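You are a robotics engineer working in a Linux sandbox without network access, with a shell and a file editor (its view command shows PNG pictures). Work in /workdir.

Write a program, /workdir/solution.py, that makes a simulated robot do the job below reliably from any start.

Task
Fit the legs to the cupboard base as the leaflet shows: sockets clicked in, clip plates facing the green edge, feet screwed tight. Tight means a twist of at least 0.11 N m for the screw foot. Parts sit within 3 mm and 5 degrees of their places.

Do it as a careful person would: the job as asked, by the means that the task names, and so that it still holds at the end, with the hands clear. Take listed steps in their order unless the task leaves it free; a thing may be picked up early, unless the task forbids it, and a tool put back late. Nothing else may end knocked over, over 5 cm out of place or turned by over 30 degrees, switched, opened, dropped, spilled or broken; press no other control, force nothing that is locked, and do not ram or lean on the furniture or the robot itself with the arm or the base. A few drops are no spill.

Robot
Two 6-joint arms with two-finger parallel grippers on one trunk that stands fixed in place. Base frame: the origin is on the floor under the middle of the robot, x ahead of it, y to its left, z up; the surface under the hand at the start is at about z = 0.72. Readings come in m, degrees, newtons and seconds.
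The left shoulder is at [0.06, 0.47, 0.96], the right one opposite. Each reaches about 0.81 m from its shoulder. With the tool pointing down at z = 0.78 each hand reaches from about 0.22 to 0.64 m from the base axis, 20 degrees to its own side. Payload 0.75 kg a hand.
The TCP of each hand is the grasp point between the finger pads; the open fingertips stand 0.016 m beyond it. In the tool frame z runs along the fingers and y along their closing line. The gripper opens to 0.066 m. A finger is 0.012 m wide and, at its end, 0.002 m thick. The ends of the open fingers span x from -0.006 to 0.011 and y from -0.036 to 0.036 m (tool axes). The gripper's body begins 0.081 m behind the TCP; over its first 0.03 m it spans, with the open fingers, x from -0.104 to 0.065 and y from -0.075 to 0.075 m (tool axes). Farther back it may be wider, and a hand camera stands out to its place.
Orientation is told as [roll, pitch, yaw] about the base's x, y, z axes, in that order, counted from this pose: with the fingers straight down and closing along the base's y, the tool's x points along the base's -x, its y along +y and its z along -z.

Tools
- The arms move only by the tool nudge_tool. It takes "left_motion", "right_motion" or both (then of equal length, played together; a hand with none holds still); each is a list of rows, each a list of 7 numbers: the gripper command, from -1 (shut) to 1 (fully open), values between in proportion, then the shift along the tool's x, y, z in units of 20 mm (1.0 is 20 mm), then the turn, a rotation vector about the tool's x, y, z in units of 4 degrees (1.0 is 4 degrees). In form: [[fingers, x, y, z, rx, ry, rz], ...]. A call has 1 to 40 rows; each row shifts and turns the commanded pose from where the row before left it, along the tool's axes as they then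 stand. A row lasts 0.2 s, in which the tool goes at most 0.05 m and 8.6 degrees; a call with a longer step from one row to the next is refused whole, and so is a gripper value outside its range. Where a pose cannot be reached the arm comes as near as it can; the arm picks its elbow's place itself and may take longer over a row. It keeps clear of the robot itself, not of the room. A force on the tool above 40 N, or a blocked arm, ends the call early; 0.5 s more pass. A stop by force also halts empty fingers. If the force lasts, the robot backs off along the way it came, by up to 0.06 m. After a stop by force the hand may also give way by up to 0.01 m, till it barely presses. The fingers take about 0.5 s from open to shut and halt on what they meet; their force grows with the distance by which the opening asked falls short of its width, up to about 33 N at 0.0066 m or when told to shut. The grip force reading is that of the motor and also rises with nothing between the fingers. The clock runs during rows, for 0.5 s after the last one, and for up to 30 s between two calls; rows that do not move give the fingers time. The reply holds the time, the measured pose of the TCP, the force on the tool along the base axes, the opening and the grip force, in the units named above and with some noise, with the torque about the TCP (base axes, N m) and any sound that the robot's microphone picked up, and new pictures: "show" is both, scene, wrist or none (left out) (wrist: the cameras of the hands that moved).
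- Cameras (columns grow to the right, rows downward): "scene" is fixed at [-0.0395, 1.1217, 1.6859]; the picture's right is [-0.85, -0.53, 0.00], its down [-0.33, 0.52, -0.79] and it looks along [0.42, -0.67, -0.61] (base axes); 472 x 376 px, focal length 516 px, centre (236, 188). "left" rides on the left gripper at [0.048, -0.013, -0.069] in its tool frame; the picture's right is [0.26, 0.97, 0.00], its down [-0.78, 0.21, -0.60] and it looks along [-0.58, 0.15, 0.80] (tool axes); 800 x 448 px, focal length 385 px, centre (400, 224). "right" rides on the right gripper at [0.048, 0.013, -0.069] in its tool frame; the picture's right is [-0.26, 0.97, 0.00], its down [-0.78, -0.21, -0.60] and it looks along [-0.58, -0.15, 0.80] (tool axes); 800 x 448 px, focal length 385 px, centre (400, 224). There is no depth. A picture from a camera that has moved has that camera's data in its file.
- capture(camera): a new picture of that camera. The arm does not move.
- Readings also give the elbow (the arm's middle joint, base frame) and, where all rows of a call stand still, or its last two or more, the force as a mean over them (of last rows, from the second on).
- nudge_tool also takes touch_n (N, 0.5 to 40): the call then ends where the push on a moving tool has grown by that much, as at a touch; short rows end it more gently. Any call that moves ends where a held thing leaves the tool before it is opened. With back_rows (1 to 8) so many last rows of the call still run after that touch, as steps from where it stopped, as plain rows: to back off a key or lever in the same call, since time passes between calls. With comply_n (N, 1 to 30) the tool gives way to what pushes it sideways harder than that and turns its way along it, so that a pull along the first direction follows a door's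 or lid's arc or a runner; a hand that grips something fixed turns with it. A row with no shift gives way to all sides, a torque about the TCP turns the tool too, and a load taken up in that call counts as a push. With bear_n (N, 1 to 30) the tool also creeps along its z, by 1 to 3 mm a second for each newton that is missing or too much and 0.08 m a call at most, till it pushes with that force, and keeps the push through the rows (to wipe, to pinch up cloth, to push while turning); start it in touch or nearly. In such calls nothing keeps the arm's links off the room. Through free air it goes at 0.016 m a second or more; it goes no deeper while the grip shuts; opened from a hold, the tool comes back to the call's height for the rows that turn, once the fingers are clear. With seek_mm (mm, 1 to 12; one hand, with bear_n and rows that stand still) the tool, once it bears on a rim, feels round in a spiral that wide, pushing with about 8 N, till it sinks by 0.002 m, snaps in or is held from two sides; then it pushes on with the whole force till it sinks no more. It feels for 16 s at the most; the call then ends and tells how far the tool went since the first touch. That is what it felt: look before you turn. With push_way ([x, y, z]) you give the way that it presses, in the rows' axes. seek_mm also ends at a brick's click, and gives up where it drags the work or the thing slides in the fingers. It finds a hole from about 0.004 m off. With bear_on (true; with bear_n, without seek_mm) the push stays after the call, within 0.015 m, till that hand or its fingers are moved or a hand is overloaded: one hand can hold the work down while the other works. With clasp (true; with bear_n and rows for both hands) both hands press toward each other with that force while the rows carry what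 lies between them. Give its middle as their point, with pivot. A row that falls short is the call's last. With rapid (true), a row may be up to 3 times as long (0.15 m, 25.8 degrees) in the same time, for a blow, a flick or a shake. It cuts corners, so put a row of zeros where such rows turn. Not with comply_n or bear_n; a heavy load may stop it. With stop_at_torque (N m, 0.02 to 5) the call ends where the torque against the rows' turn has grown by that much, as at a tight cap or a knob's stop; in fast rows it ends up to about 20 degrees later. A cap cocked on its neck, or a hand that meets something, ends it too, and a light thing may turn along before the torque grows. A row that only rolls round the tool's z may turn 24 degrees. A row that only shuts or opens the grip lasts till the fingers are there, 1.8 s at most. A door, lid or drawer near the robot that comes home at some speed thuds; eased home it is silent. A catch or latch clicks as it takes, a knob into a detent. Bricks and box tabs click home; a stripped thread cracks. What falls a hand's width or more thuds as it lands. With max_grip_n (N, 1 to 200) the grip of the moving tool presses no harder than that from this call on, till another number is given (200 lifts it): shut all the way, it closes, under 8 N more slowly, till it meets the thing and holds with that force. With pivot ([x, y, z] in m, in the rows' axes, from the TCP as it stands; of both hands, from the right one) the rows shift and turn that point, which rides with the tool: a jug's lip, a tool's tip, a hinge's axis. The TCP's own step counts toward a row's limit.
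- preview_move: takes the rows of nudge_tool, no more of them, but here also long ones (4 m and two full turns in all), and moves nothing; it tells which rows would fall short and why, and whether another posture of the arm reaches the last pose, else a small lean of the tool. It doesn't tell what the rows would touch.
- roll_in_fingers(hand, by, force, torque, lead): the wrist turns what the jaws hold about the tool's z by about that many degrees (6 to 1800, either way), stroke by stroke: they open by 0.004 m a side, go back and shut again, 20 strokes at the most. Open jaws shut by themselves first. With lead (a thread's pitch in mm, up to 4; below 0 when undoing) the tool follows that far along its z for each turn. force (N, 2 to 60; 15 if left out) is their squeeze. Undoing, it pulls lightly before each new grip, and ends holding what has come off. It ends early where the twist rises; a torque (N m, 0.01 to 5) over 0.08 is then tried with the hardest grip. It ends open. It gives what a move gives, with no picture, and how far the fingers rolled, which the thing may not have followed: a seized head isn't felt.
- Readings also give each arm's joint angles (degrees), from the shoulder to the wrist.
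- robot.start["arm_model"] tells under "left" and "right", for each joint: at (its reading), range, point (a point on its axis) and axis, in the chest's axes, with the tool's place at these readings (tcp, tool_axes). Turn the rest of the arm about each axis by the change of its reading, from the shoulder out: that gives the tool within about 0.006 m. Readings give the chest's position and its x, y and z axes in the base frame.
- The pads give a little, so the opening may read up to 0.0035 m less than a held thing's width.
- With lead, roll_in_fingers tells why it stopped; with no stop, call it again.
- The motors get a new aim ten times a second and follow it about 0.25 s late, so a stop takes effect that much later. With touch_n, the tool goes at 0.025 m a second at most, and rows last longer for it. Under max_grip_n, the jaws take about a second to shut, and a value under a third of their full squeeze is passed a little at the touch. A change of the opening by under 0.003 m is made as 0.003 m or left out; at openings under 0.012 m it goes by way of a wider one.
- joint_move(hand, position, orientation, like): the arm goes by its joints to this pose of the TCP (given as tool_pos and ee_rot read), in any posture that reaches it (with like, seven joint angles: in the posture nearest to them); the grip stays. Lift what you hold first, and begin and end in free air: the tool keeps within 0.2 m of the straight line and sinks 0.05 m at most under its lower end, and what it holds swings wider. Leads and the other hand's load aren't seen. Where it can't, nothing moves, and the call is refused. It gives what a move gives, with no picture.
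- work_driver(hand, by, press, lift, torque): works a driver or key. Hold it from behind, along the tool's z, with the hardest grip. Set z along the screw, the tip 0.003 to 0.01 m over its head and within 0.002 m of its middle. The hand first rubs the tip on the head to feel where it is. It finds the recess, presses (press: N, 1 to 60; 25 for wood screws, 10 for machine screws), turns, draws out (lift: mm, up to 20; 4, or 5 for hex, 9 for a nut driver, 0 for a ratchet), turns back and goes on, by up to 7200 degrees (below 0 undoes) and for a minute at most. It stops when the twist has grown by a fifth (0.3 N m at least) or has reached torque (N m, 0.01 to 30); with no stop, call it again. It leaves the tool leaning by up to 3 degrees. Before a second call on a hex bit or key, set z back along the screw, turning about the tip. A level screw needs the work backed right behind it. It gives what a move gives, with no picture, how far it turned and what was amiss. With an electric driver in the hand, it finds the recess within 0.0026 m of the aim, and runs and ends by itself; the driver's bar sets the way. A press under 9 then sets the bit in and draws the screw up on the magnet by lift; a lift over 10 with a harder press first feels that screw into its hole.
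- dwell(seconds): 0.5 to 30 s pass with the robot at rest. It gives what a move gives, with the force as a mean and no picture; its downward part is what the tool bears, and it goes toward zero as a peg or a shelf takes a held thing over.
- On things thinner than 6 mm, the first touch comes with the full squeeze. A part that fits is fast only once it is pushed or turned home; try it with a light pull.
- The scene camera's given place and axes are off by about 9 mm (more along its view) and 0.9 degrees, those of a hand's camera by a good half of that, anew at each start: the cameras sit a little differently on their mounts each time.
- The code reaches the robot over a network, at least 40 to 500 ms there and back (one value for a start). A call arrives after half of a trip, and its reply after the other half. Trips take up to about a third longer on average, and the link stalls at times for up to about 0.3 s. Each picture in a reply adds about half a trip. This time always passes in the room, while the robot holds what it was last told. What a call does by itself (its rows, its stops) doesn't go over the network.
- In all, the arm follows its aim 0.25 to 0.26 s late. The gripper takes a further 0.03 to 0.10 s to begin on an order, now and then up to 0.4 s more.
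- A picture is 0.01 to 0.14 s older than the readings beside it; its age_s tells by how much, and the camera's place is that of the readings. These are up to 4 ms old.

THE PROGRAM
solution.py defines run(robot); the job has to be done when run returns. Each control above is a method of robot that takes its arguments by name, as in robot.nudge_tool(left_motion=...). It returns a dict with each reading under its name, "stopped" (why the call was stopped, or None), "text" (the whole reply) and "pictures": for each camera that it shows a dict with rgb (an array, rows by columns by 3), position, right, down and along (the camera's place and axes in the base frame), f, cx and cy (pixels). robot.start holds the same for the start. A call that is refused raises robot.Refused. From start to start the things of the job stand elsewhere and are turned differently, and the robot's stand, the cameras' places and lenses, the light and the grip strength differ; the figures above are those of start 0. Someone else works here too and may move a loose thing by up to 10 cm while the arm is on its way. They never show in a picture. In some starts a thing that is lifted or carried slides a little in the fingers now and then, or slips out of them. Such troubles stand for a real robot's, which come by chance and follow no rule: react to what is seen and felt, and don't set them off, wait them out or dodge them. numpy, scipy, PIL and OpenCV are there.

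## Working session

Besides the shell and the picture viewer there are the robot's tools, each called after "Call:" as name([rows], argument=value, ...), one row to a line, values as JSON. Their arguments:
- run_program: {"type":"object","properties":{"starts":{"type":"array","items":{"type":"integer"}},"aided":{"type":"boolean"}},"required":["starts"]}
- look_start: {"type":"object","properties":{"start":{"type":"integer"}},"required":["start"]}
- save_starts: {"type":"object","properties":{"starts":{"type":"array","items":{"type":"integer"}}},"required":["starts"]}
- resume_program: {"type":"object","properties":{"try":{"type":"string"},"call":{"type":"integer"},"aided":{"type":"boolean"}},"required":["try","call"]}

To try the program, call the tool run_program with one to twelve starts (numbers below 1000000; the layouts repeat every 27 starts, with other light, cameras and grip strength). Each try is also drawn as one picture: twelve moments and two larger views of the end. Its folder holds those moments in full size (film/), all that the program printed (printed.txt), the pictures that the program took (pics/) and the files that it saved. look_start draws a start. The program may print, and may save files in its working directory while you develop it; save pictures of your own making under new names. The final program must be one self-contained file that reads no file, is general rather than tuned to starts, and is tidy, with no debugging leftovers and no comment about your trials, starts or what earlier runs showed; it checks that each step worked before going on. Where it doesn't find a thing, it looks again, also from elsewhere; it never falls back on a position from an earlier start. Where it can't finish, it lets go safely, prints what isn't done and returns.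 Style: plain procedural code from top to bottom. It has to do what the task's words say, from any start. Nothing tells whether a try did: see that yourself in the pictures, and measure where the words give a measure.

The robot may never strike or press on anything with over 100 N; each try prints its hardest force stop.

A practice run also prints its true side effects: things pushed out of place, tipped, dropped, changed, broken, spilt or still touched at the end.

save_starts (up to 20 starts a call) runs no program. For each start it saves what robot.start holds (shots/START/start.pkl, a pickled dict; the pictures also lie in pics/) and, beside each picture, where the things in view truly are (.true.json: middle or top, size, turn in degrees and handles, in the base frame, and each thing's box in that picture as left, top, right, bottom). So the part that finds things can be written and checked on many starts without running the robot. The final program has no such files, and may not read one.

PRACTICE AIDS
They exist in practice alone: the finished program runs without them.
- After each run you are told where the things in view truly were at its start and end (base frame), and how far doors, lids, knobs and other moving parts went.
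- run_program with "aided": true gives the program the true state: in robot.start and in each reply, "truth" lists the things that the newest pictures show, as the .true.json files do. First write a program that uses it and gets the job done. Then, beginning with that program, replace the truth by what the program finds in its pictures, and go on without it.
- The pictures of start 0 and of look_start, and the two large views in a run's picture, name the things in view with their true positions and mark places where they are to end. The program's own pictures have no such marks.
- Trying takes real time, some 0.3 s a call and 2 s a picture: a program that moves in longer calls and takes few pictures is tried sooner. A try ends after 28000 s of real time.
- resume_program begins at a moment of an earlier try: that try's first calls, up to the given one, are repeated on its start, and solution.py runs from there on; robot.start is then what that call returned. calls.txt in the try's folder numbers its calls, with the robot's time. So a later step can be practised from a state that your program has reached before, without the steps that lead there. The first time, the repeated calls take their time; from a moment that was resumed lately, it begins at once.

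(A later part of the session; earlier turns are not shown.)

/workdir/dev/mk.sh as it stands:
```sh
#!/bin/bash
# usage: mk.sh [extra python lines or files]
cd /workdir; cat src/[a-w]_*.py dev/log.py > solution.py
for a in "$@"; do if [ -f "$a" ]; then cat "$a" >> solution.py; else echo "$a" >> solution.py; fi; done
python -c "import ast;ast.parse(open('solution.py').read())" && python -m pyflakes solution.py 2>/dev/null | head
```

```bash
cd /workdir; cat src/h_work.py src/i_screw.py src/j_run.py
```

```text
# ---------------------------------------------------------------- taking and putting parts

HOVER = 0.03
GAP = 0.004
PECKS = np.vstack([np.zeros((2, 3)), ring(1.6 * MM, 0, 4)[[0, 2, 1, 3]], ring(2.8 * MM, 0, 7)])
PRESSES = {"socket": (10, 14, 18, 21, 24, 24, 27, 27, 30, 30, 33, 33, 36), "tube": (3, 6, 9, 12, 15), "clip": (3, 6, 9, 12, 15), "foot": (3, 5)}


def fresh_view(job, arm):
    return sight(job, arm, view_from(job, arm))


def look_again(job, arm, part):
    """Correct a part's pose from two sides; False if the pictures don't show it."""
    views = [sight(job, arm, view) for turn in (-30, 30) for view in look(job, arm, middle(part), 0.24, turn, 10)]
    return sight_resting(job, views, part)


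def find_again(job, arm, part):
    """Look for a part that the last picture didn't show at its place: from two more sides, then all about."""
    carries = part["leg"] is not None and any(SEATS[other["kind"]][2] == part["kind"] for other in job["parts"] if other["leg"] == part["leg"])
    if not look_again(job, arm, part) and not carries and not (part["fast"] and part["kind"] == "socket"):
        forget(job, part)
        search(job, middle(part))
        if part["leg"] is not None and on_leg(job, part["kind"], part["leg"]):
            on_leg(job, part["kind"], part["leg"]).update(fast=part["fast"], failed=part["failed"], tries=part["tries"])


def holding(arm):
    return arm["opening"] > 0.014


def take_hold(job, arm, part, grasp):
    """Come up to a part, look at it, and shut the fingers on it. False where it isn't there or isn't gripped."""
    restate_aim(job, arm)
    arm["grip"] = grip_for(grasp["opening"])
    if not travel(job, arm, in_reach(arm, backed_off(arm, part["pose"] @ grasp["tool"])), show="wrist"):
        return False
    if not sight_resting(job, [fresh_view(job, arm)], part):
        find_again(job, arm, part)
        return False
    tool = part["pose"] @ grasp["tool"]
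    near = tool @ shift(z=-0.035)
    there = (follow(job, arm, straight(arm, near), stride=0.008, learn=True) and settle(job, arm, near, within=4 * MM)
             and follow(job, arm, straight(arm, tool), stride=0.006) and length(miss_of(arm, tool)) < 0.009)
    if there:
        settle(job, arm, tool, within=1.5 * MM, tries=2)
        set_fingers(job, arm, 0)
    if not there or not -0.008 < arm["opening"] - grasp["width"] < 0.004:
        draw_back(job, arm, grasp["opening"])
        find_again(job, arm, part)
        return False
    held = inverse(tool_of(arm)) @ part["pose"]
    arm.update(part=part, grasp=grasp, held=shift(y=-moved(held @ grasp["tool"], PAD)[1]) @ held)
    return True


def draw_back(job, arm, opening):
    """Open the fingers, and draw them back to where the camera sees what they held."""
    ease(job, arm)
    arm["part"] = None
    set_fingers(job, arm, opening)
    return follow(job, arm, straight(arm, backed_off(arm, tool_of(arm))), stride=0.012, show="wrist")


def let_go(job, arm, place):
    """Release the held part, and see whether it has come to rest at its place."""
    part = arm["part"]
    clear = draw_back(job, arm, arm["grasp"]["opening"])
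    part["pose"] = shift(z=place[2, 3] - part["pose"][2, 3]) @ part["pose"]
    if not clear or not sight_resting(job, [fresh_view(job, arm)], part):
        find_again(job, arm, part)


def sight_held(job, arm):
    """Correct how the part lies in the fingers from the newest picture; it may have slid or swung between them."""
    view = fresh_view(job, arm)
    pads = tool_of(arm) @ shift(*PAD)
    starts = [shift(z=-slid * MM) @ pads @ turn_y(swung * DEG) @ shift(*-PAD) @ arm["held"]
              for swung in (0, -15, 15) for slid in (0, 4, 8, 12, 16, 20, 25, -4)]
    if sight_part(job, [view], arm["part"], starts, spread_of((4 * MM, 0.8 * MM, 4 * MM), (2 * DEG, 7 * DEG, 2 * DEG)), pads):
        arm["held"] = inverse(tool_of(arm)) @ arm["part"]["pose"]


def carry_to(job, arm, T, stride, **options):
    """Take the held part straight to a pose."""
    return follow(job, arm, straight(arm, T @ inverse(arm["held"])), stride, **options) and holding(arm)


def lift(job, arm):
    """Raise the held part in short steps, so that it doesn't jam in a holder. Where it sticks, ease off and pull harder."""
    part, start, pull = arm["part"], arm["part"]["pose"], 0
    depth = max(0.0, ground_under(middle(part)) - lowest(part["kind"], start))
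    risen = 0.0
    while risen < depth + 2 * MM:
        if pull > 12 or not carry_to(job, arm, shift(z=risen + 0.009) @ start, 0.004, force=(0, 0, pull)):
            return False
        before, risen = risen, part["pose"][2, 3] - start[2, 3]
        if risen < before + 2 * MM:
            ease(job, arm)
            pull += 2
    return carry_to(job, arm, shift(z=depth + 0.02) @ start, 0.008)


def best_tool(job, arm, goal):
    """The cost and the tool's pose for bringing the held part to a goal."""
    tools = spun(arm["part"]["kind"], goal, inverse(arm["held"]))
    return cheapest(arm, terrain(job, arm["part"]), swept_points(arm["grasp"]["opening"]), tools)


def hover_over(job, arm, goal, rise):
    """Carry the held part to above a goal and look at it there. Returns the goal, spun as the hand will have it."""
    for _ in range(3):
        tool = best_tool(job, arm, goal)[1]
        if tool is None or not travel(job, arm, in_reach(arm, shift(z=rise + HOVER) @ tool), show="wrist") or not holding(arm):
            return None
        spun_goal = tool @ arm["held"]
        sight_held(job, arm)
        if within_limits(joints_for(arm["model"], spun_goal @ inverse(arm["held"]))):
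            return spun_goal
    return None


def set_down(job, arm, place, tumbles=False):
    """Put the held part down at a place. One that is to tumble over from there is looked for afresh."""
    part, place = arm["part"], hover_over(job, arm, place, 0)
    if place is None or not carry_to(job, arm, shift(z=GAP) @ place, 0.008):
        return False
    settle(job, arm, shift(z=GAP) @ place @ inverse(arm["held"]), within=2 * MM, tries=2)
    carry_to(job, arm, shift(z=-2 * MM) @ place, 0.003)
    part["waiting"] = True
    if tumbles:
        draw_back(job, arm, arm["grasp"]["opening"])
        forget(job, part)
        search(job, middle(part))
    else:
        let_go(job, arm, place)
    return True


def set_aside(job, arm):
    """Put the held part down on a free place: upright if that can be done, else as it hangs in the fingers."""
    kind = arm["part"]["kind"]
    spots = relay_poses(job, kind)
    places = sorted(spots, key=lambda T: best_tool(job, arm, T)[0])[:2]
    for spot, tilt in product(spots, (20 * DEG, 0, 45 * DEG)):
        T = aimed(heading(spot[:3, 3] - arm["model"][6:9]), tilt) @ arm["held"]
        places.append(shift(*(moved(spot, MIDDLES[kind]) - moved(T, MIDDLES[kind]))[:2], lowest(kind, spot) - lowest(kind, T)) @ T)
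    return any(holding(arm) and set_down(job, arm, place) for place in places)


def press_home(job, arm, seat):
    """Press the held part down ever harder, steering the fingers to stay over its seat: a socket till it clicks.
    A shoulder near its stop can bear only so much, and less still if the hand is steered outward."""
    part, tool, aside = arm["part"], seat @ inverse(arm["held"]), np.zeros(2)
    outward = turn_z(arm["q"][0] + arm["model"][0])[:2, 0]
    for force in PRESSES[part["kind"]]:
        miss = miss_of(arm, tool)
        if part["fast"] if part["kind"] == "socket" else miss[2] < 2 * MM:
            break
        aside = np.clip(aside - 1.2 * miss[:2], -0.008, 0.008)
        if arm["q"][1] > 64 * DEG:
            aside -= outward * max(0, aside @ outward - 1 * MM)
        q = in_reach(arm, shift(*aside, miss[2] - 1 * MM) @ tool)
        per_newton = push_offsets(arm, q, (0, 0, -1))
        borne = (AIM_HIGH - q + resting_error(arm, q, -SHOULDER_DOWN))[1] / per_newton[1]
        drive(job, arm, [q - resting_error(arm, q, SHOULDER_DOWN) + per_newton * min(force, borne)], 0.012)


def put_on_leg(job, arm, leg):
    """Lower the held part into its seat. Where it lands on the rim, lift it, look, and try a little to one side."""
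    part, kind = arm["part"], arm["part"]["kind"]
    mouth, seat = way_in(job, kind, leg)
    spun_seat = hover_over(job, arm, seat, SEATS[kind][1])
    if spun_seat is None:
        return False
    mouth[:3, :3] = seat[:3, :3] = spun_seat[:3, :3]
    for aside in PECKS:
        over = shift(*aside) @ mouth
        if not carry_to(job, arm, shift(z=GAP) @ over, 0.006, learn=True):
            return False
        settle(job, arm, shift(z=GAP) @ over @ inverse(arm["held"]), arm["held"][:3, 3], within=0.7 * MM)
        carry_to(job, arm, shift(z=-0.012 if kind == "socket" else -0.009) @ over, 0.004)
        if holding(arm) and part["pose"][2, 3] < mouth[2, 3] - (2.5 if kind == "socket" else 4) * MM:
            break
        if not carry_to(job, arm, shift(z=0.012) @ over, 0.008, show="wrist"):
            return False
        sight_held(job, arm)
    else:
        return False
    if kind != "socket":
        carry_to(job, arm, seat, 0.006)
    press_home(job, arm, seat)
    part.update(leg=leg, failed=[])
    let_go(job, arm, seat)
    return True


def bring(job, kind, leg):
    """Take a loose part to its leg, or to a place from which it can be taken there. False if there is none to take."""
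    plan = plan_move(job, kind, way_in(job, kind, leg)[1])
    if plan is None:
        search(job)
        return False
    arm, part = job[plan["key"][0]], plan["part"]
    if take_hold(job, arm, part, plan["grasp"]):
        start = part["pose"]
        if not lift(job, arm):
            let_go(job, arm, start)
        elif put_on_leg(job, arm, leg) if plan["relay"] is None else set_down(job, arm, plan["relay"], plan["drop"] > 0):
            return True
        elif not set_aside(job, arm):
            arm["part"] = None
            forget(job, part)
            search(job, middle(part))
    part["failed"].append(plan["key"])
    return True


def put_right(job, part):
    """Grip a part that isn't home on its leg, turn it as it should be, and press it down."""
    kind, seat = part["kind"], way_in(job, part["kind"], part["leg"])[1]
    maps = terrain(job, part)
    taking = options(job, maps, kind, part["pose"], all_keys(kind))
    key = best_link(taking, options(job, maps, kind, seat, taking), part["failed"])[1]
    if key is None:
        return
    part["failed"].append(key)
    arm = job[key[0]]
    if take_hold(job, arm, part, chosen_grasp(part, taking, key)):
        if kind == "clip":
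            turned = shift(*part["pose"][:3, 3]) @ turn_z(np.pi)
            for _ in range(3):
                if abs(wrapped(heading(part["pose"][:3, 0]) - np.pi)) > 0.7 * DEG:
                    carry_to(job, arm, turned, 0.006)
        else:
            seat = seat @ turn_z(heading((inverse(seat) @ part["pose"])[:3, 0]))
        press_home(job, arm, seat)
        let_go(job, arm, seat)
        restate_aim(job, arm)


# ---------------------------------------------------------------- screwing the feet

SCREWED_Z = PANEL_Z + 0.066
PITCH = 0.003
FOOT_RIM = 0.0425
STROKE_STEP = 5 * DEG
THREAD = 0.009
RUNNING_PRESS, TIGHTENING_PRESS = 8, 21
TIGHTENING_TURN = 300 * DEG


def stroke_tool(centre, toward, tilt):
    return shift(*centre) @ aimed(toward, tilt) @ shift(*-PAD)


def plan_strokes(job, part):
    """The hand, its tilt and its headings, a step apart, for the longest clockwise stroke round a foot."""
    maps, points = terrain(job, part), hand_points(FULL_OPENING)
    low = np.r_[HOLES[part["leg"]][:2], SCREWED_Z + FOOT_RIM]
    plans = []
    for hand, tilt in product(HANDS, np.arange(0, 71, 5) * DEG):
        arm = job[hand]
        toward, headings = heading(low - arm["model"][6:9]), []
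        for way in (1, -1):
            for turn in np.arange(19) * STROKE_STEP * way:
                tools = [stroke_tool(low + (0, 0, up), toward + turn, tilt) for up in (0, 0.012)]
                if max(strain(joints_for(arm["model"], tool)) for tool in tools) > 7 or crowding(maps, moved(tools[0], points)) > 2:
                    break
                headings.append(toward + turn)
        plans.append((len(headings) - tilt / (10 * DEG), hand, tilt, sorted(set(headings), reverse=True)))
    return max(plans, key=lambda plan: plan[0])[1:]


def stroke(job, arm, tools, press):
    """Grip the foot, turn it along the tool poses while pressing it down, and come back with open fingers.
    Returns how far it was turned."""
    settle(job, arm, tools[0], within=1.5 * MM, tries=3)
    if length(miss_of(arm, tools[0])) > 0.006:
        return 0
    set_fingers(job, arm, 0)
    path, before = [in_reach(arm, tool) for tool in tools], tool_of(arm)
    if 0.045 < arm["opening"] < 0.054:
        drive(job, arm, aims_along(arm, path, 0.02, resting_error(arm, path[0], SHOULDER_DOWN), (0, 0, -press))[0])
    swept = (heading(before[:3, 1]) - heading(tool_of(arm)[:3, 1]) + 30 * DEG) % (2 * np.pi) - 30 * DEG
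    gripped = 0.045 < arm["opening"] < 0.054
    ease(job, arm)
    set_fingers(job, arm, FULL_OPENING)
    restate_aim(job, arm)
    if not gripped:
        return 0
    follow(job, arm, path[:max(1, round(swept / STROKE_STEP))][:0:-2] + path[:1])
    return swept


def screw_in(job, part):
    """Turn a foot down its thread and well beyond: then its tube spins in the socket, which under the harder
    press takes more twist than the foot needs. Afterwards look whether it has come down."""
    hand, tilt, headings = plan_strokes(job, part)
    arm, high = job[hand], part["pose"][2, 3] - SCREWED_Z
    arm["grip"] = 1.0
    axis = (part["pose"][:2, 3] + HOLES[part["leg"]][:2]) / 2
    if len(headings) < 4 or not travel(job, arm, in_reach(arm, stroke_tool((*axis, SCREWED_Z + high + FOOT_RIM + 0.03), headings[0], tilt)), show="wrist"):
        return
    fresh_view(job, arm)
    high = max(high, THREAD) if high > 6 * MM else max(high, 0) + 1 * MM
    left, idle = 1.05 * 2 * np.pi * high / PITCH + TIGHTENING_TURN, 0
    while left > 0 and idle < 2:
        rim = SCREWED_Z + FOOT_RIM + max(0, left - TIGHTENING_TURN - (headings[0] - headings[-1]) / 2) * PITCH / (2 * np.pi)
        tools = [stroke_tool((*axis, rim), toward, tilt) for toward in headings if headings[0] - toward < left + 4 * STROKE_STEP]
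        turned = stroke(job, arm, tools, RUNNING_PRESS if left > TIGHTENING_TURN + 2 * np.pi else TIGHTENING_PRESS)
        left, idle = left - turned, 0 if turned > STROKE_STEP else idle + 1
        if idle and length(miss_of(arm, tools[0])) > 0.02:
            break
    part["pose"] = shift(*axis, SCREWED_Z + max(0, left - TIGHTENING_TURN) * PITCH / (2 * np.pi))
    part["fast"] = left <= 0
    draw_back(job, arm, FULL_OPENING)
    find_again(job, arm, part)


# ---------------------------------------------------------------- the job

LEGS = ("back right", "back left", "front right", "front left")


def get_bearings(job):
    """Find the panel with both cameras, then the parts."""
    views = []
    for hand in HANDS[::-1]:
        seen = find_panel(job, job[hand])
        if not seen:
            return False
        views += seen
    search(job, views=views)
    return True


def is_home(part):
    """Whether a part was last seen at its place on its leg, and has been made fast there.
    It is first held to about half of the allowed 3 mm and 5 degrees, and to all of it once it has been worked on thrice."""
    if part is None:
        return False
    kind, T, share = part["kind"], part["pose"], 0.57 if part["tries"] < 3 else 1
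    high = T[2, 3] - (SCREWED_Z if kind == "foot" else PANEL_Z + SEATS[kind][0])
    if kind == "socket":
        return part["fast"]
    if kind == "clip":
        return high < 3.5 * MM and abs(wrapped(heading(T[:3, 0]) - np.pi)) < share * 5 * DEG
    return high < 3.5 * MM if kind == "tube" else part["fast"] and high < share * 3 * MM


def fit_one(job, kind, leg):
    """Bring a part to a leg and work on it till it is home; False where that doesn't succeed."""
    in_vain = 0
    for _ in range(20):
        part = on_leg(job, kind, leg)
        if is_home(part) or in_vain > 2:
            break
        if part is None:
            in_vain += not bring(job, kind, leg)
        else:
            part["tries"] += 1
            (screw_in if kind == "foot" else put_right)(job, part)
    return is_home(on_leg(job, kind, leg))


def check_clip(job, leg):
    """The screwing may have turned a clip: look at it once more, and set it right."""
    clip = on_leg(job, "clip", leg)
    clip["tries"] = 0
    find_again(job, job[HANDS[int(HOLES[leg][1] < 0)]], clip)
    return fit_one(job, "clip", leg)


def run(robot):
    job = {"robot": robot, "reply": robot.start, "parts": [], **{hand: new_arm(robot.start, hand) for hand in HANDS}}
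    try:
        if not get_bearings(job):
            print("The panel was not found.")
        elif all(fit_one(job, kind, leg) for kind, leg in STEPS):
            for leg in (2, 3):
                check_clip(job, leg)
    except robot.Refused as refusal:
        print("A move was refused:", refusal)
    for hand in HANDS:
        if job[hand]["part"]:
            set_aside(job, job[hand])
        park(job, job[hand])
    undone = [f"{kind} on the {LEGS[leg]} leg" for kind, leg in STEPS if not is_home(on_leg(job, kind, leg))]
    print("Not done: " + ", ".join(undone) if undone else "All four legs are fitted.")
```

```bash
cd /workdir; cat dev/log.py; cat dev/ds.sh; cat dev/t54.py
```

```text
# ---- development logging (not part of the final program)
import pickle, time, sys, traceback
np.set_printoptions(suppress=True, linewidth=250, precision=1)
LOG=[]; FITS=[]; ALLTRUE={}; TR={'yb':None,'things':[]}; KN={'leg tube':'tube','leg socket':'socket','screw foot':'foot','plinth clip':'clip'}
HALF={'socket':(0,0,.021),'tube':(0,0,.0425),'foot':(0,0,.023),'clip':(.0065,0,.013)}
def say(*a):
    with open('say.txt','a') as f: print(*a,file=f)
def chain(n=2):
    f=sys._getframe(n); out=[]
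    while f and f.f_code.co_name not in ('run','fit_one'):
        if not f.f_code.co_name.startswith(('w_','<')) and f.f_code.co_name not in ('drive','follow','send'): out.append(f.f_code.co_name)
        f=f.f_back
    return '<'.join(out[:3])
def note_truth(r):
    if r.get('truth'):
        for t in r['truth']:
            if 'panel' in t['name'] and TR['yb'] is None: TR['yb']=t['centre'][1]; TR['xb']=t['centre'][0]
        if TR['yb'] is not None:
            for t in r['truth']:
                if t['name'] in KN:
                    c=np.array(t['centre'])-[TR['xb'],TR['yb'],0]; ALLTRUE[(t['name'],*(c*50).round())]=(KN[t['name']],c,t['yaw'],t['tilt'],len(LOG))
        if TR['yb'] is not None: TR['things']=[(KN[t['name']],np.array(t['centre'])-[TR['xb'],TR['yb'],0],t['yaw'],t['tilt']) for t in r['truth'] if t['name'] in KN]
def true_of(kind,T):
    c=moved(T,HALF[kind]); ts=[t for t in TR['things'] if t[0]==kind]
    if not ts: return ''
    t=min(ts,key=lambda t:length(t[1]-c))
    return f"TRUE {(t[1]*1e3).round().astype(int)} tilt {t[3]} yaw {t[2]} err {(c-t[1])*1e3}"+(f" dyaw {wrapped(heading(T[:3,0])-(t[2]-90)*DEG)/DEG:.0f}" if kind=='clip' else '')
def wrap(name):
    def deco(w):
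        old=globals()[name]; globals()[name]=lambda *a,**k: w(old,*a,**k)
    return deco
@wrap('send')
def w_send(old,job,arm,rows,**o):
    c=chain(3)
    dropped=False
    if DEV.get('drop') and c.startswith('travel<hover_over') and arm['part'] and len(rows)>8 and not arm['part'].get('tested'):
        arm['part']['tested']=True; k=arm['part']['kind']; n=DEV.setdefault('dropped',{}).get(k,0)
        rng=DEV.setdefault('rng',np.random.default_rng(int(abs(job['left']['mount'][0,3])*1e9)%10**6+DEV.get('seed',0)))
        if rng.random()<DEV['drop'][k] and n<DEV.get('most',2):
            DEV['dropped'][k]=n+1; at=rng.integers(1,min(len(rows)-3,DEV.get('late',9))); rows=[list(r) for r in rows[:at+2]]+[[1.0]+[0.0]*6]*2+[[-1.0]+[0.0]*6]; o={}
            for r in rows[at:at+2]: r[0]=1.0
            say('DROP',k,'row',at); dropped=True
    q0=arm['q'].copy(); r=old(job,arm,rows,**o); h=arm['hand']; note_truth(r)
    if dropped: r['stopped']='forced drop'
    ex=[l[:150] for l in r['text'].split('\n') if not l.startswith(('t:','left_','right_','chest','left joints','right joints'))]
    LOG.append(dict({k:v for k,v in r.items() if k not in('pictures','text')},mount=arm['mount'],hand=h,tag=c,model=arm['model'].copy(),q=arm['q'].copy(),aim=None,n=len(rows),ex=ex))
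    say(f"#{len(LOG)} {c} {h[0]} t{r['t']:.0f} n{len(rows)}",moved(tool_of(arm),PAD)*1e3,'q',(arm['q']/DEG).round().astype(int),'F',np.round(r[h+'_wrist_force']).astype(int),'w%.1f'%(r[h+'_grip_width']*1e3),*(['low',arm['part']['pose'][:3,3]*1e3] if arm['part'] else []),r['stopped'] or '',ex or '')
    if DEV.get('states') and 'show' in o and c.startswith(('draw_back','travel<look')): pickle.dump({k:v for k,v in job.items() if k not in('robot','reply','bare')},open(f'state{len(LOG)}.pkl','wb'))
    return r
@wrap('restate_aim')
def w_restate(old,job,arm):
    q0=arm['q'].copy(); r0=job['reply']; old(job,arm); r=job['reply']; h=arm['hand']
    if not (LOG and LOG[-1]['t']==r['t']): LOG.append(dict({k:v for k,v in r.items() if k not in('pictures','text')},hand=h,tag='restate',q=arm['q'].copy(),aim=arm['aim'].copy(),ex=[]))
    note_truth(r); say(f"#{len(LOG)} restate t{r['t']:.0f} moved",((arm['q']-q0)/DEG).round(1),r['stopped'] or '')
@wrap('stroke')
def w_stroke(old,job,arm,tools,press):
    ok=old(job,arm,tools,press); c=moved(tools[0],PAD); ts={t[0]:t for t in TR['things'] if length(t[1][:2]-c[:2])<.03}
    say('  STROKE',press,round(ok/DEG),*[f"{k} z{t[1][2]*1e3:.0f} y{t[2]:.0f} t{t[3]}" for k,t in sorted(ts.items()) if k!='socket'],'rel',(ts['foot'][2]-ts['tube'][2])%360 if 'tube' in ts and 'foot' in ts else ''); return ok
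@wrap('drive')
def w_drive(old,job,arm,aims,*a,**o):
    r=old(job,arm,aims,*a,**o)
    if LOG: LOG[-1]['aim']=arm['aim'].copy()
    return r
@wrap('fit_part')
def w_fit_part(old,views,kind,T,*a,**k):
    f=old(views,kind,T,*a,**k); TR.setdefault('fits',[]).append(f); return f
@wrap('sight_part')
def w_sight_part(old,job,views,part,starts,spread,frame=None,*a,**k):
    T0=part['pose'].copy(); TR['fits']=[]; ok=old(job,views,part,starts,spread,frame,*a,**k); c=chain(3)
    f=([f for f in TR['fits'] if f['pose'] is part['pose']] or [max(TR['fits'],key=lambda f:f['worth'])])[0]
    mv=np.r_[(moved(f['pose'],HALF[part['kind']])-moved(T0,HALF[part['kind']]))*1e3,to_step(f['pose']@inverse(T0))[3:]/DEG]
    if 'search' not in c or not ok:
        say(f"  see {c} {part['kind']} leg {part['leg']} {'ok' if ok else 'FAILED'} worth {f['worth']:.2f} {f['on_edge']}/{f['in_sight']} moved",mv,f"lean {lean(f['pose'])/DEG:.1f}",true_of(part['kind'],f['pose']))
    if len(views)==1:
        v=views[0]; FITS.append(dict(call=len(LOG),tag=c,kind=part['kind'],leg=part['leg'],before=T0,after=f['pose'],ok=ok,worth=f['worth'],spread=spread,frame=frame,starts=starts,truth=list(TR['things']),parts=[dict(p) for p in job['parts'] if p is not part],
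            view=dict({k:v[k] for k in('camera','f','centre','q','opening','hand')},jpg=cv2.imencode('.jpg',v['rgb'],[1,96,cv2.IMWRITE_JPEG_SAMPLING_FACTOR,cv2.IMWRITE_JPEG_SAMPLING_FACTOR_444])[1],hid=cv2.imencode('.png',v['hidden'])[1])))
    return ok
@wrap('plan_move')
def w_plan_move(old,job,kind,goal):
    t0=time.process_time(); p=old(job,kind,goal)
    DEV['none']=0 if p else DEV.get('none',0)+1
    if not p: pickle.dump({k:v for k,v in job.items() if k not in('robot','reply','bare')},open(f'none{len(LOG)}.pkl','wb'))
    if DEV['none']>1 and DEV.get('drop'): DEV['none']=0; say('PLAN NONE twice'); raise Skip()
    say('PLAN',kind,goal[:2,3]*1e3,'cpu %.1f'%(time.process_time()-t0),*([p['key'][0],'cost %.1f'%p['cost'],'w%.0f'%(p['grasp']['width']*1e3)+'m'*(p['key'][1]>=len(grasps(kind,False))),'tilt %.0f'%(np.arccos(np.clip(-(p['part']['pose']@p['grasp']['tool'])[2,2],-1,1))/DEG),'lean %.0f'%(lean(p['part']['pose'])/DEG),'from',middle(p['part'])*1e3,'relay',None if p['relay'] is None else np.r_[moved(p['relay'],MIDDLES[kind])[:2]*1e3,lean(p['relay'])/DEG]] if p else ['NONE']))
    return p
@wrap('search')
def w_search(old,job,near=None,views=()):
    say('SEARCH',chain(3),None if near is None else near*1e3); ok=old(job,near,views)
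    say('FOUND',[k for k in COUNTS if missing(job,k)],*[f"{p['kind'][0]}{(middle(p)*1e3).round().astype(int)}{lean(p['pose'])/DEG:.0f}" for p in job['parts'] if p['leg'] is None]); return ok
def packed(v): return dict({k:v[k] for k in('camera','f','centre','q','opening','hand')},jpg=cv2.imencode('.jpg',v['rgb'],[1,96,cv2.IMWRITE_JPEG_SAMPLING_FACTOR,cv2.IMWRITE_JPEG_SAMPLING_FACTOR_444])[1],hid=cv2.imencode('.png',v['hidden'])[1])
@wrap('looks_with')
def w_looks_with(old,job,arm,looks):
    vs=old(job,arm,looks); return vs
@wrap('detect')
def w_detect(old,job,views,fallen,least):
    before=[dict(p) for p in job['parts']]; t0=time.process_time(); hints=old(job,views,fallen,least)
    if len(LOG)>45 and (len(job['parts'])>len(before) or fallen and any(missing(job,k) for k in COUNTS)):
        new=job['parts'][len(before):]
        say('  DETECT',len(LOG),len(views),'cpu %.0f'%(time.process_time()-t0),*[f"{p['kind']} lean {lean(p['pose'])/DEG:.0f} {true_of(p['kind'],p['pose'])}" for p in new])
        pickle.dump(dict(views=[packed(v) for v in views],before=before,after=[dict(p) for p in job['parts']],truth=list(ALLTRUE.values()),job={k:v for k,v in job.items() if k not in('robot','reply','bare')}),open(f'detect{len(LOG)}.pkl','wb'))
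    return hints
@wrap('plan_strokes')
def w_plan_strokes(old,job,part):
    p=old(job,part); say('STROKES',part['leg'],p[0],'tilt %.0f'%(p[1]/DEG),'span',5*len(p[2])-5); return p
@wrap('fit_one')
def w_fit_one(old,job,kind,leg):
    if (kind,leg)==DEV.get('until'): return False
    say('STEP',kind,leg); pickle.dump({k:v for k,v in job.items() if k not in('robot','reply','bare')},open(f'state{len(LOG)}.pkl','wb')); say('  state',len(LOG))
    try: ok=old(job,kind,leg)
    except Skip: ok=False
    say('DONE' if ok else 'GAVE UP',kind,leg); return ok
def resumed(robot,run,n,yb):
    job=pickle.load(open(f'/workdir/runs/{run}/state{n}.pkl','rb')); job['robot']=robot; job['reply']=robot.start; TR['yb']=yb; TR['xb']=.54
    for h in HANDS: job[h].setdefault('lasting',job[h]['model'])
    for p in job['parts']: p.setdefault('failed',[]); p.setdefault('tries',0)
    note_reply(job,robot.start); note_truth(robot.start); return job
def tells(leg):
    say('   TRUE',*[f"{t[0]}{(t[1]*1e3).round().astype(int)} yaw {t[2]} tilt {t[3]};" for t in TR['things'] if length(t[1][:2]-HOLES[leg][:2])<.03])
DEV={}
class Skip(Exception): pass
def drop_test(p,most=2,seed=0,kinds=COUNTS):
    def main(robot):
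        job={"robot": robot, "reply": robot.start, "parts": [], **{hand: new_arm(robot.start, hand) for hand in HANDS}}
        get_bearings(job)
        for kind,leg in STEPS:
            if kind in kinds and (not SEATS[kind][2] or is_home(on_leg(job,SEATS[kind][2],leg))): fit_one(job,kind,leg)
        for leg in (2,3):
            if on_leg(job,'clip',leg) and on_leg(job,'foot',leg): check_clip(job,leg)
        for h in HANDS: park(job,job[h])
        print('undone',[s for s in STEPS if not is_home(on_leg(job,*s))],DEV.get('dropped'))
    DEV.update(main=main,drop=dict(zip(COUNTS,p)),most=most,seed=seed)
def go_on(run,n,yb,steps=None):
    def main(robot):
        job=resumed(robot,run,n,yb)
        if all(fit_one(job,kind,leg) for kind,leg in steps or [s for s in STEPS if not is_home(on_leg(job,*s))]) and not steps:
            for leg in (2,3): check_clip(job,leg)
        for h in HANDS: park(job,job[h])
    DEV['main']=main
_run=run
def run(robot):
    note_truth(robot.start)
    try: DEV.get('main',_run)(robot)
    except Exception: say(traceback.format_exc()); print(traceback.format_exc()[-600:])
    finally: pickle.dump((LOG,FITS),open('log.pkl','wb'))
#!/bin/bash
# short story of a run
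grep -E "^STEP|^PLAN|^DROP|^SEARCH|DETECT|GAVE|FAILED|stopped in|Error|^  state" /workdir/runs/$1/say.txt | grep -v "detect_on_legs" | sed -E 's/ +/ /g; s/sight_resting<//; s/<bring//; s/ cpu [0-9.]+//; s/ moved \[[^]]*\]//; s/^PLAN [a-z]+ \[[^]]*\]/PLAN/; s/ q \[.*stopped in/ stopped/; s/ relay None//; s/([0-9])\.[0-9]?([] ])/\1\2/g; s/\[ /[/g' | awk '/^STEP/{s=$0; getline; printf "%s @%s\n", s, $2; next} {print "  " substr($0,1,'${2:-150}')}'
from dv import *
import re
for run in sys.argv[1:]:
    LOG,FITS=load_log(run); txt=open(f'/workdir/runs/{run}/say.txt').read()
    for leg in range(4):
        fs=[f for f in FITS if f['kind']=='foot' and f['leg']==leg]
        if not fs: continue
        rel=[]
        for f in fs:
            ts={t[0]:t for t in f['truth'] if length(t[1][:2]-HOLES[leg][:2])<.03}
            if 'foot' in ts and 'tube' in ts and ts['foot'][1][2]<.86: rel.append((ts['foot'][2]-ts['tube'][2],ts['foot'][2],ts['foot'][1][2],f['call']))
        r=np.array(rel); d=(-np.diff(r[:,0])+20)%360-20; df=(-np.diff(r[:,1])+20)%360-20
        c0,c1=int(r[0,3]),int(r[-1,3]); st=[l for l in LOG[c0:c1] if l['tag'].startswith('stroke') and l[l['hand']+'_grip_width']<.06][-3:]
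        print(run,leg,'rel total',d.sum(),'foot total',df.sum(),'z',r[0,2],r[-1,2].round(3),'last',d[-4:].astype(int),'Fz',[round(l[l['hand']+'_wrist_force'][2]) for l in st],'q',(st[-1]['q']/DEG).round().astype(int)[1:3])
```

```bash
cd /workdir; dev/mk.sh; wc -l solution.py; tail -5 solution.py
```

```text
1915 solution.py
def run(robot):
    note_truth(robot.start)
    try: DEV.get('main',_run)(robot)
    except Exception: say(traceback.format_exc()); print(traceback.format_exc()[-600:])
    finally: pickle.dump((LOG,FITS),open('log.pkl','wb'))
```

Call:
run_program(starts=[33,36,38,44,47,52], aided=true)

```text
start 33: the program ran to its end; ended at 2803 s after 1007 calls; force stops 1, the hardest at 40 N; side effects: none; picture: runs/022_start33/film.png
truly, at the start (base frame, m): leg tube middle [0.356, 0.213, 0.762], turned 42.0 degrees; leg tube middle [0.485, 0.34, 0.78], turned 25.0 degrees; leg tube middle [0.319, -0.02, 0.762], turned 41.0 degrees; leg tube middle [0.377, 0.301, 0.78], turned 134.0 degrees; plinth clip middle [0.352, -0.123, 0.733], turned -154.0 degrees; plinth clip middle [0.343, -0.218, 0.733], turned -64.0 degrees; leg socket middle [0.65, 0.215, 0.761], turned -90.0 degrees; leg socket middle [0.65, 0.3, 0.761], turned -90.0 degrees; leg socket middle [0.565, 0.215, 0.761], turned -90.0 degrees; leg socket middle [0.565, 0.3, 0.761], turned -90.0 degrees; screw foot middle [0.65, -0.195, 0.763], turned -90.0 degrees; screw foot middle [0.65, -0.28, 0.763], turned -90.0 degrees; screw foot middle [0.565, -0.195, 0.763], turned -90.0 degrees; screw foot middle [0.565, -0.28, 0.763], turned -90.0 degrees; cupboard base panel middle [0.54, 0.01, 0.747], turned -90.0 degrees; leg kit board middle [0.54, 0.01, 0.742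], turned -90.0 degrees
truly, at the end (base frame, m): leg tube middle [0.444, 0.099, 0.804], turned 34.0 degrees; leg tube middle [0.636, 0.098, 0.803], turned -86.0 degrees; leg tube middle [0.635, -0.077, 0.803], turned 103.0 degrees; leg tube middle [0.444, -0.078, 0.803], turned 31.0 degrees; plinth clip middle [0.438, 0.099, 0.801], turned -90.0 degrees; leg socket middle [0.635, 0.098, 0.767], turned -106.0 degrees; leg socket middle [0.443, -0.077, 0.767], turned -127.0 degrees; leg socket middle [0.635, -0.078, 0.767], turned -131.0 degrees; leg socket middle [0.443, 0.099, 0.767], turned -121.0 degrees; screw foot middle [0.635, -0.077, 0.845], turned -68.0 degrees; screw foot middle [0.444, 0.099, 0.845], turned -40.0 degrees; screw foot middle [0.444, -0.078, 0.845], turned -69.0 degrees; screw foot middle [0.636, 0.098, 0.845], turned -20.0 degrees
Not done: clip on the front right leg

start 36: the program ran to its end; ended at 1747 s after 759 calls; force stops 0; side effects: none; picture: runs/022_start36/film.png
truly, at the start (base frame, m): leg tube middle [0.325, -0.052, 0.762], turned 79.0 degrees; leg tube middle [0.495, 0.277, 0.78], turned -115.0 degrees; leg tube middle [0.397, 0.158, 0.78], turned -25.0 degrees; leg tube middle [0.34, 0.257, 0.762], turned -158.0 degrees; plinth clip middle [0.414, -0.235, 0.751], turned 82.0 degrees; plinth clip middle [0.429, -0.304, 0.751], turned 94.0 degrees; leg socket middle [0.65, 0.165, 0.761], turned -90.0 degrees; leg socket middle [0.65, 0.25, 0.761], turned -90.0 degrees; leg socket middle [0.565, 0.165, 0.761], turned -90.0 degrees; leg socket middle [0.565, 0.25, 0.761], turned -90.0 degrees; screw foot middle [0.65, -0.245, 0.763], turned -90.0 degrees; screw foot middle [0.65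, -0.33, 0.763], turned -90.0 degrees; screw foot middle [0.565, -0.245, 0.763], turned -90.0 degrees; screw foot middle [0.565, -0.33, 0.763], turned -90.0 degrees; cupboard base panel middle [0.54, -0.04, 0.747], turned -90.0 degrees; leg kit board middle [0.54, -0.04, 0.742], turned -90.0 degrees
truly, at the end (base frame, m): leg tube middle [0.636, -0.127, 0.803], turned -25.0 degrees; leg tube middle [0.636, 0.048, 0.803], turned 72.0 degrees; leg tube middle [0.444, 0.049, 0.803], turned 152.0 degrees; plinth clip middle [0.437, 0.05, 0.801], turned -91.0 degrees; leg socket middle [0.635, 0.048, 0.767], turned -89.0 degrees; leg socket middle [0.443, -0.127, 0.767], turned -168.0 degrees; leg socket middle [0.443, 0.049, 0.767], turned -117.0 degrees; leg socket middle [0.635, -0.128, 0.767], turned -111.0 degrees; screw foot middle [0.636, -0.127, 0.845], turned -179.0 degrees; screw foot middle [0.444, 0.049, 0.845], turned -82.0 degrees; screw foot middle [0.636, 0.048, 0.845], turned -118.0 degrees
All four legs are fitted.

start 38: the program ran to its end; ended at 1680 s after 759 calls; force stops 1, the hardest at 40 N; side effects: none; picture: runs/022_start38/film.png
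truly, at the start (base frame, m): leg tube middle [0.342, 0.292, 0.762], turned 122.0 degrees; leg tube middle [0.488, 0.344, 0.78], turned -151.0 degrees; leg tube middle [0.334, 0.133, 0.762], turned 125.0 degrees; leg tube middle [0.417, 0.3, 0.78], turned -90.0 degrees; plinth clip middle [0.474, -0.206, 0.751], turned -161.0 degrees; plinth clip middle [0.37, -0.19, 0.751], turned 75.0 degrees; leg socket middle [0.65, 0.215, 0.761], turned -90.0 degrees; leg socket middle [0.65, 0.3, 0.761], turned -90.0 degrees; leg socket middle [0.565, 0.215, 0.761], turned -90.0 degrees; leg socket middle [0.565, 0.3, 0.761], turned -90.0 degrees; screw foot middle [0.65, -0.195, 0.763], turned -90.0 degrees; screw foot middle [0.65, -0.28, 0.763], turned -90.0 degrees; screw foot middle [0.565, -0.195, 0.763], turned -90.0 degrees; screw foot middle [0.565, -0.28, 0.763], turned -90.0 degrees; cupboard base panel middle [0.54, 0.01, 0.747], turned -90.0 degrees; leg kit board middle [0.54, 0.01, 0.742], turned -90.0 degrees
truly, at the end (base frame, m): leg tube middle [0.443, -0.077, 0.803], turned -88.0 degrees; leg tube middle [0.636, 0.098, 0.803], turned -173.0 degrees; leg tube middle [0.635, -0.078, 0.803], turned -90.0 degrees; leg tube middle [0.443, 0.099, 0.803], turned -121.0 degrees; plinth clip middle [0.437, -0.076, 0.801], turned -92.0 degrees; plinth clip middle [0.437, 0.1, 0.801], turned -90.0 degrees; leg socket middle [0.636, 0.098, 0.767], turned -106.0 degrees; leg socket middle [0.443, -0.077, 0.767], turned -127.0 degrees; leg socket middle [0.635, -0.078, 0.767], turned -116.0 degrees; leg socket middle [0.444, 0.099, 0.767], turned -121.0 degrees; screw foot middle [0.635, -0.078, 0.845], turned 90.0 degrees; screw foot middle [0.443, 0.099,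 0.845], turned -29.0 degrees; screw foot middle [0.636, 0.098, 0.845], turned -124.0 degrees; screw foot middle [0.443, -0.077, 0.845], turned -64.0 degrees
All four legs are fitted.

start 44: the program ran to its end; ended at 2843 s after 888 calls; force stops 0; side effects: none; picture: runs/022_start44/film.png
truly, at the start (base frame, m): leg tube middle [0.453, 0.201, 0.78], turned -100.0 degrees; leg tube middle [0.474, 0.319, 0.78], turned -63.0 degrees; leg tube middle [0.3, -0.077, 0.736], turned -94.0 degrees; leg tube middle [0.342, 0.307, 0.762], turned -163.0 degrees; plinth clip middle [0.334, -0.175, 0.733], turned -165.0 degrees; leg socket middle [0.65, 0.215, 0.761], turned -90.0 degrees; leg socket middle [0.65, 0.3, 0.761], turned -90.0 degrees; leg socket middle [0.565, 0.215, 0.761], turned -90.0 degrees; leg socket middle [0.565, 0.3, 0.761], turned -90.0 degrees; screw foot middle [0.65, -0.195, 0.763], turned -90.0 degrees; screw foot middle [0.65, -0.28, 0.763], turned -90.0 degrees; screw foot middle [0.565, -0.195, 0.763], turned -90.0 degrees; screw foot middle [0.565, -0.28, 0.763], turned -90.0 degrees; cupboard base panel middle [0.54, 0.01, 0.747], turned -90.0 degrees; leg kit board middle [0.54, 0.01, 0.742], turned -90.0 degrees
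truly, at the end (base frame, m): leg tube middle [0.636, 0.098, 0.803], turned -41.0 degrees; leg tube middle [0.443, -0.078, 0.803], turned -56.0 degrees; leg tube middle [0.443, 0.099, 0.803], turned 44.0 degrees; leg tube middle [0.635, -0.078, 0.803], turned 1.0 degrees; plinth clip middle [0.437, 0.099, 0.801], turned -91.0 degrees; plinth clip middle [0.437, -0.077, 0.801], turned -92.0 degrees; leg socket middle [0.636, 0.098, 0.767], turned -93.0 degrees; leg socket middle [0.443, -0.077, 0.767], turned -139.0 degrees; leg socket middle [0.444, 0.099, 0.767], turned -116.0 degrees; leg socket middle [0.635, -0.078, 0.767], turned -138.0 degrees; screw foot middle [0.635, -0.078, 0.845], turned 157.0 degrees; screw foot middle [0.443, 0.099, 0.845], turned -33.0 degrees; screw foot middle [0.636, 0.098, 0.845], turned -17.0 degrees; screw foot middle [0.443, -0.078, 0.845], turned -57.0 degrees
Not done: clip on the front left leg

start 47: the program ran to its end; ended at 1638 s after 704 calls; force stops 0; side effects: none; picture: runs/022_start47/film.png
truly, at the start (base frame, m): leg tube middle [0.427, 0.291, 0.78], turned -161.0 degrees; leg tube middle [0.348, 0.304, 0.762], turned -130.0 degrees; leg tube middle [0.318, 0.221, 0.736], turned -96.0 degrees; leg tube middle [0.49, 0.353, 0.78], turned 26.0 degrees; plinth clip middle [0.342, 0.025, 0.733], turned -83.0 degrees; plinth clip middle [0.469, -0.208, 0.751], turned -123.0 degrees; leg socket middle [0.65, 0.215, 0.761], turned -90.0 degrees; leg socket middle [0.65, 0.3, 0.761], turned -90.0 degrees; leg socket middle [0.565, 0.215, 0.761], turned -90.0 degrees; leg socket middle [0.565, 0.3, 0.761], turned -90.0 degrees; screw foot middle [0.65, -0.195, 0.763], turned -90.0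 degrees; screw foot middle [0.65, -0.28, 0.763], turned -90.0 degrees; screw foot middle [0.565, -0.195, 0.763], turned -90.0 degrees; screw foot middle [0.565, -0.28, 0.763], turned -90.0 degrees; cupboard base panel middle [0.54, 0.01, 0.747], turned -90.0 degrees; leg kit board middle [0.54, 0.01, 0.742], turned -90.0 degrees
truly, at the end (base frame, m): leg tube middle [0.635, 0.098, 0.803], turned -16.0 degrees; leg tube middle [0.444, -0.078, 0.803], turned 111.0 degrees; leg tube middle [0.444, 0.099, 0.803], turned 58.0 degrees; leg tube middle [0.635, -0.078, 0.803], turned -64.0 degrees; plinth clip middle [0.437, 0.099, 0.801], turned -91.0 degrees; plinth clip middle [0.437, -0.078, 0.801], turned -92.0 degrees; leg socket middle [0.635, 0.098, 0.767], turned -117.0 degrees; leg socket middle [0.443, -0.078, 0.767], turned -128.0 degrees; leg socket middle [0.635, -0.078, 0.767], turned -139.0 degrees; leg socket middle [0.443, 0.098, 0.767], turned -118.0 degrees; screw foot middle [0.635, -0.078, 0.845], turned -109.0 degrees; screw foot middle [0.444, 0.099, 0.845], turned -115.0 degrees; screw foot middle [0.444, -0.078, 0.845], turned -65.0 degrees; screw foot middle [0.635, 0.098, 0.845], turned -141.0 degrees
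All four legs are fitted.

start 52: the program ran to its end; ended at 1862 s after 784 calls; force stops 0; side effects: none; picture: runs/022_start52/film.png
truly, at the start (base frame, m): leg tube middle [0.345, -0.065, 0.762], turned 20.0 degrees; leg tube middle [0.472, 0.359, 0.78], turned -91.0 degrees; leg tube middle [0.305, -0.01, 0.736], turned -88.0 degrees; leg tube middle [0.417, 0.3, 0.78], turned -90.0 degrees; plinth clip middle [0.466, -0.164, 0.751], turned 169.0 degrees; plinth clip middle [0.347, -0.17, 0.733], turned -116.0 degrees; leg socket middle [0.65, 0.215, 0.761], turned -90.0 degrees; leg socket middle [0.65, 0.3, 0.761], turned -90.0 degrees; leg socket middle [0.565, 0.215, 0.761], turned -90.0 degrees; leg socket middle [0.565, 0.3, 0.761], turned -90.0 degrees; screw foot middle [0.65, -0.195, 0.763], turned -90.0 degrees; screw foot middle [0.65, -0.28, 0.763], turned -90.0 degrees; screw foot middle [0.565, -0.195, 0.763], turned -90.0 degrees; screw foot middle [0.565, -0.28, 0.763], turned -90.0 degrees; cupboard base panel middle [0.54, 0.01, 0.747], turned -90.0 degrees; leg kit board middle [0.54, 0.01, 0.742], turned -90.0 degrees
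truly, at the end (base frame, m): leg tube middle [0.635, -0.077, 0.803], turned 34.0 degrees; leg tube middle [0.635, 0.099, 0.803], turned -41.0 degrees; leg tube middle [0.443, 0.099, 0.803], turned 118.0 degrees; leg tube middle [0.443, -0.078, 0.803], turned -67.0 degrees; plinth clip middle [0.437, -0.077, 0.801], turned -92.0 degrees; plinth clip middle [0.437, 0.098, 0.801], turned -91.0 degrees; leg socket middle [0.635, 0.099, 0.767], turned -126.0 degrees; leg socket middle [0.443, -0.077, 0.767], turned -125.0 degrees; leg socket middle [0.635, -0.077, 0.767], turned -129.0 degrees; leg socket middle [0.443, 0.099, 0.767], turned -126.0 degrees; screw foot middle [0.635, -0.077, 0.845], turned 46.0 degrees; screw foot middle [0.443, 0.099, 0.845], turned -71.0 degrees; screw foot middle [0.635, 0.099, 0.845], turned 140.0 degrees; screw foot middle [0.443, -0.078, 0.845], turned -61.0 degrees
All four legs are fitted.
```

```bash
cd /workdir; dev/ds.sh 022_start33 170 | uniq -c | tail -70
```

```text
      1   SEARCH get_bearings None
      1 STEP socket 0 @33
      1   PLAN left cost 5 w40 tilt 5 lean 1 from [25 204 760] relay [-40 50 0]
      1   PLAN right cost -2 w40 tilt 35 lean 0 from [-38 51 776]
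      1 STEP socket 1 @69
      1   PLAN left cost 1 w40 tilt 30 lean 0 from [110 205 760]
      1   #91 press_home<put_on_leg l t222 n1 [95 88 775] stopped row 1 (left hand): the force on the tool passed its limit at 40 N (the readings are from after the stop); the comm
      1 STEP socket 2 @94
      1   PLAN left cost 0 w40 tilt 25 lean 0 from [109 290 760]
      1 STEP socket 3 @125
      1   PLAN left cost 0 w40 tilt 1 lean 1 from [24 290 760]
      1 STEP tube 0 @145
      1   PLAN right cost 1 w32 tilt 35 lean 0 from [-220 -29 762]
      1 STEP tube 1 @163
      1   PLAN left cost 1 w32 tilt 31 lean 1 from [-54 330 780]
      1 STEP tube 2 @182
      1   PLAN left cost 1 w32 tilt 25 lean 0 from [-163 290 780]
      1 STEP tube 3 @199
      1   PLAN left cost 0 w32 tilt 1 lean 1 from [-183 202 762]
      1 STEP clip 2 @219
      1   PLAN right cost 0 w41 tilt 1 lean 1 from [-190 -224 729]
      1 STEP clip 3 @235
      1   PLAN left cost 19 w43m tilt 20 lean 0 from [-185 -138 729] relay [-215 0 0]
      1    see let_go<set_down clip leg None FAILED worth 0.38 90/240 lean 19 TRUE [-91 5 769] tilt 0 yaw -140 err [0 0 3] dyaw 0
      1    see look_again<find_again clip leg None FAILED worth 0.32 57/177 lean 14 TRUE [-91 5 769] tilt 0 yaw -140 err [-1 1 1 ] dyaw 6
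      1   SEARCH find_again<let_go<set_down [-86 0 770]
      1    DETECT 260 6
      1    DETECT 268 12 clip lean 1 TRUE [-91 5 769] tilt 0 yaw -140 err [0 0 -0] dyaw 1
      1   PLAN left cost 5 w41 tilt 10 lean 1 from [-86 0 764]
      1 STEP foot 0 @289
      1   PLAN right cost 1 w50 tilt 34 lean 1 from [110 -205 762]
      1 STEP foot 1 @447
      1   PLAN right cost 4 w50 tilt 1 lean 1 from [25 -289 763] relay [-215 -160 0]
      1   PLAN left cost -2 w50 tilt 30 lean 0 from [-211 -160 741]
      1 STEP foot 2 @619
      1   PLAN right cost 0 w50 tilt 1 lean 1 from [25 -205 763]
      1 STEP foot 3 @702
      1   PLAN right cost 0 w50 tilt 29 lean 1 from [110 -290 762]
      1    see look_again<find_again clip leg 2 FAILED worth 0.40 51/128 lean 1 TRUE [-102 -84 801] tilt 0 yaw -129 err [0 -0 -0] dyaw 2
      1   SEARCH find_again<check_clip [-96 -88 796]
      1    DETECT 796 6
      1    DETECT 804 12
      1    DETECT 807 15
      1    DETECT 823 29
      1    DETECT 831 35
      2    DETECT 849 51
      1 STEP clip 2 @849
      1   PLAN NONE
      1   SEARCH bring None
      1    DETECT 865 14
      1    DETECT 873 20
      1    DETECT 881 26
      1    DETECT 889 32
      1    DETECT 893 35
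      2    DETECT 910 51
      1   PLAN NONE
      1   SEARCH bring None
      1    DETECT 926 14
      1    DETECT 934 20
      1    DETECT 942 26
      1    DETECT 950 32
      1    DETECT 968 48
      2    DETECT 976 54
      1   PLAN NONE
      1   SEARCH bring None
      1    DETECT 992 14 clip lean 152 TRUE [-102 -84 801] tilt 0 yaw -129 err [101 77 -50] dyaw -144
      1   GAVE UP clip 2
      1 STEP clip 3 @995
```

```bash
cd /workdir; dev/ds.sh 022_start44 170 | uniq -c | tail -60
```

```text
      1   PLAN left cost 4 w40 tilt 4 lean 1 from [25 289 760] relay [-40 50 0]
      1   PLAN right cost -2 w40 tilt 35 lean 0 from [-38 50 776]
      1 STEP socket 1 @74
      1   PLAN left cost 0 w40 tilt 30 lean 0 from [110 205 760]
      1 STEP socket 2 @98
      1   PLAN left cost 0 w40 tilt 25 lean 0 from [110 289 759]
      1 STEP socket 3 @117
      1   PLAN left cost 0 w40 tilt 2 lean 2 from [25 205 760]
      1 STEP tube 0 @135
      1   PLAN left cost 4 w32 tilt 0 lean 0 from [-197 297 761] relay [-215 160 0]
      1   PLAN right cost -2 w32 tilt 35 lean 1 from [-214 160 761]
      1 STEP tube 1 @167
      1   PLAN left cost 1 w32 tilt 30 lean 1 from [-86 191 779]
      1 STEP tube 2 @184
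      1   PLAN left cost 1 w32 tilt 25 lean 0 from [-65 308 779]
      1 STEP tube 3 @203
      1   PLAN left cost 13 w32 tilt 19 lean 89 from [-240 -86 735]
      1   PLAN right cost 23 w32 tilt 19 lean 89 from [-239 -88 734]
      1   PLAN left cost 20 w32m tilt 33 lean 93 from [-238 -85 730] relay [-90 0 0]
      1   PLAN left cost 1 w32 tilt 10 lean 0 from [-87 -1 798]
      1 STEP clip 2 @253
      1   PLAN right cost 5 w41 tilt 1 lean 1 from [-203 -190 729 ]
      1 STEP clip 3 @273
      1   PLAN left cost 3 w41 tilt 0 lean 0 from [-196 81 728]
      1 STEP foot 0 @292
      1   PLAN right cost 1 w50 tilt 34 lean 1 from [110 -204 763 ]
      1 STEP foot 1 @431
      1   PLAN right cost 4 w50 tilt 1 lean 1 from [25 -204 762] relay [-215 -160 0]
      1   PLAN left cost -2 w50 tilt 31 lean 1 from [-214 -160 741]
      1 STEP foot 2 @562
      1   PLAN right cost 0 w50 tilt 1 lean 1 from [25 -289 762]
      1 STEP foot 3 @639
      1   PLAN right cost 0 w50 tilt 29 lean 1 from [110 -289 762]
      1 STEP clip 2 @718
      1    see look_again<find_again clip leg 3 FAILED worth 0.37 52/142 lean 1 TRUE [-103 89 801] tilt 0 yaw -91 err [0 -0 -0] dyaw -1
      1   SEARCH find_again<check_clip [-94 87 798]
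      1    DETECT 738 6
      1    DETECT 746 12
      1    DETECT 750 15
      1    DETECT 757 21
      1    DETECT 773 35
      2    DETECT 791 51
      1 STEP clip 3 @791
      1   PLAN NONE
      1   SEARCH bring None
      1    DETECT 807 14
      1    DETECT 815 20
      1    DETECT 823 26
      1    DETECT 827 29
      1    DETECT 830 32
      2    DETECT 847 48
      1   PLAN NONE
      1   SEARCH bring None
      1    DETECT 863 14 clip lean 150 TRUE [-103 -87 801] tilt 0 yaw -92 err [104 78 -50] dyaw -151
      1   PLAN NONE
      1   SEARCH bring None
      1    see search clip leg None FAILED worth 0.41 139/340 lean 145 TRUE [-103 -87 801] tilt 0 yaw -92 err [105 77 -50] dyaw -151
      1    DETECT 879 14
      1    DETECT 887 20 clip lean 19 TRUE [-103 -87 801] tilt 0 yaw -92 err [125 83 -54] dyaw 8
      1   GAVE UP clip 3
```

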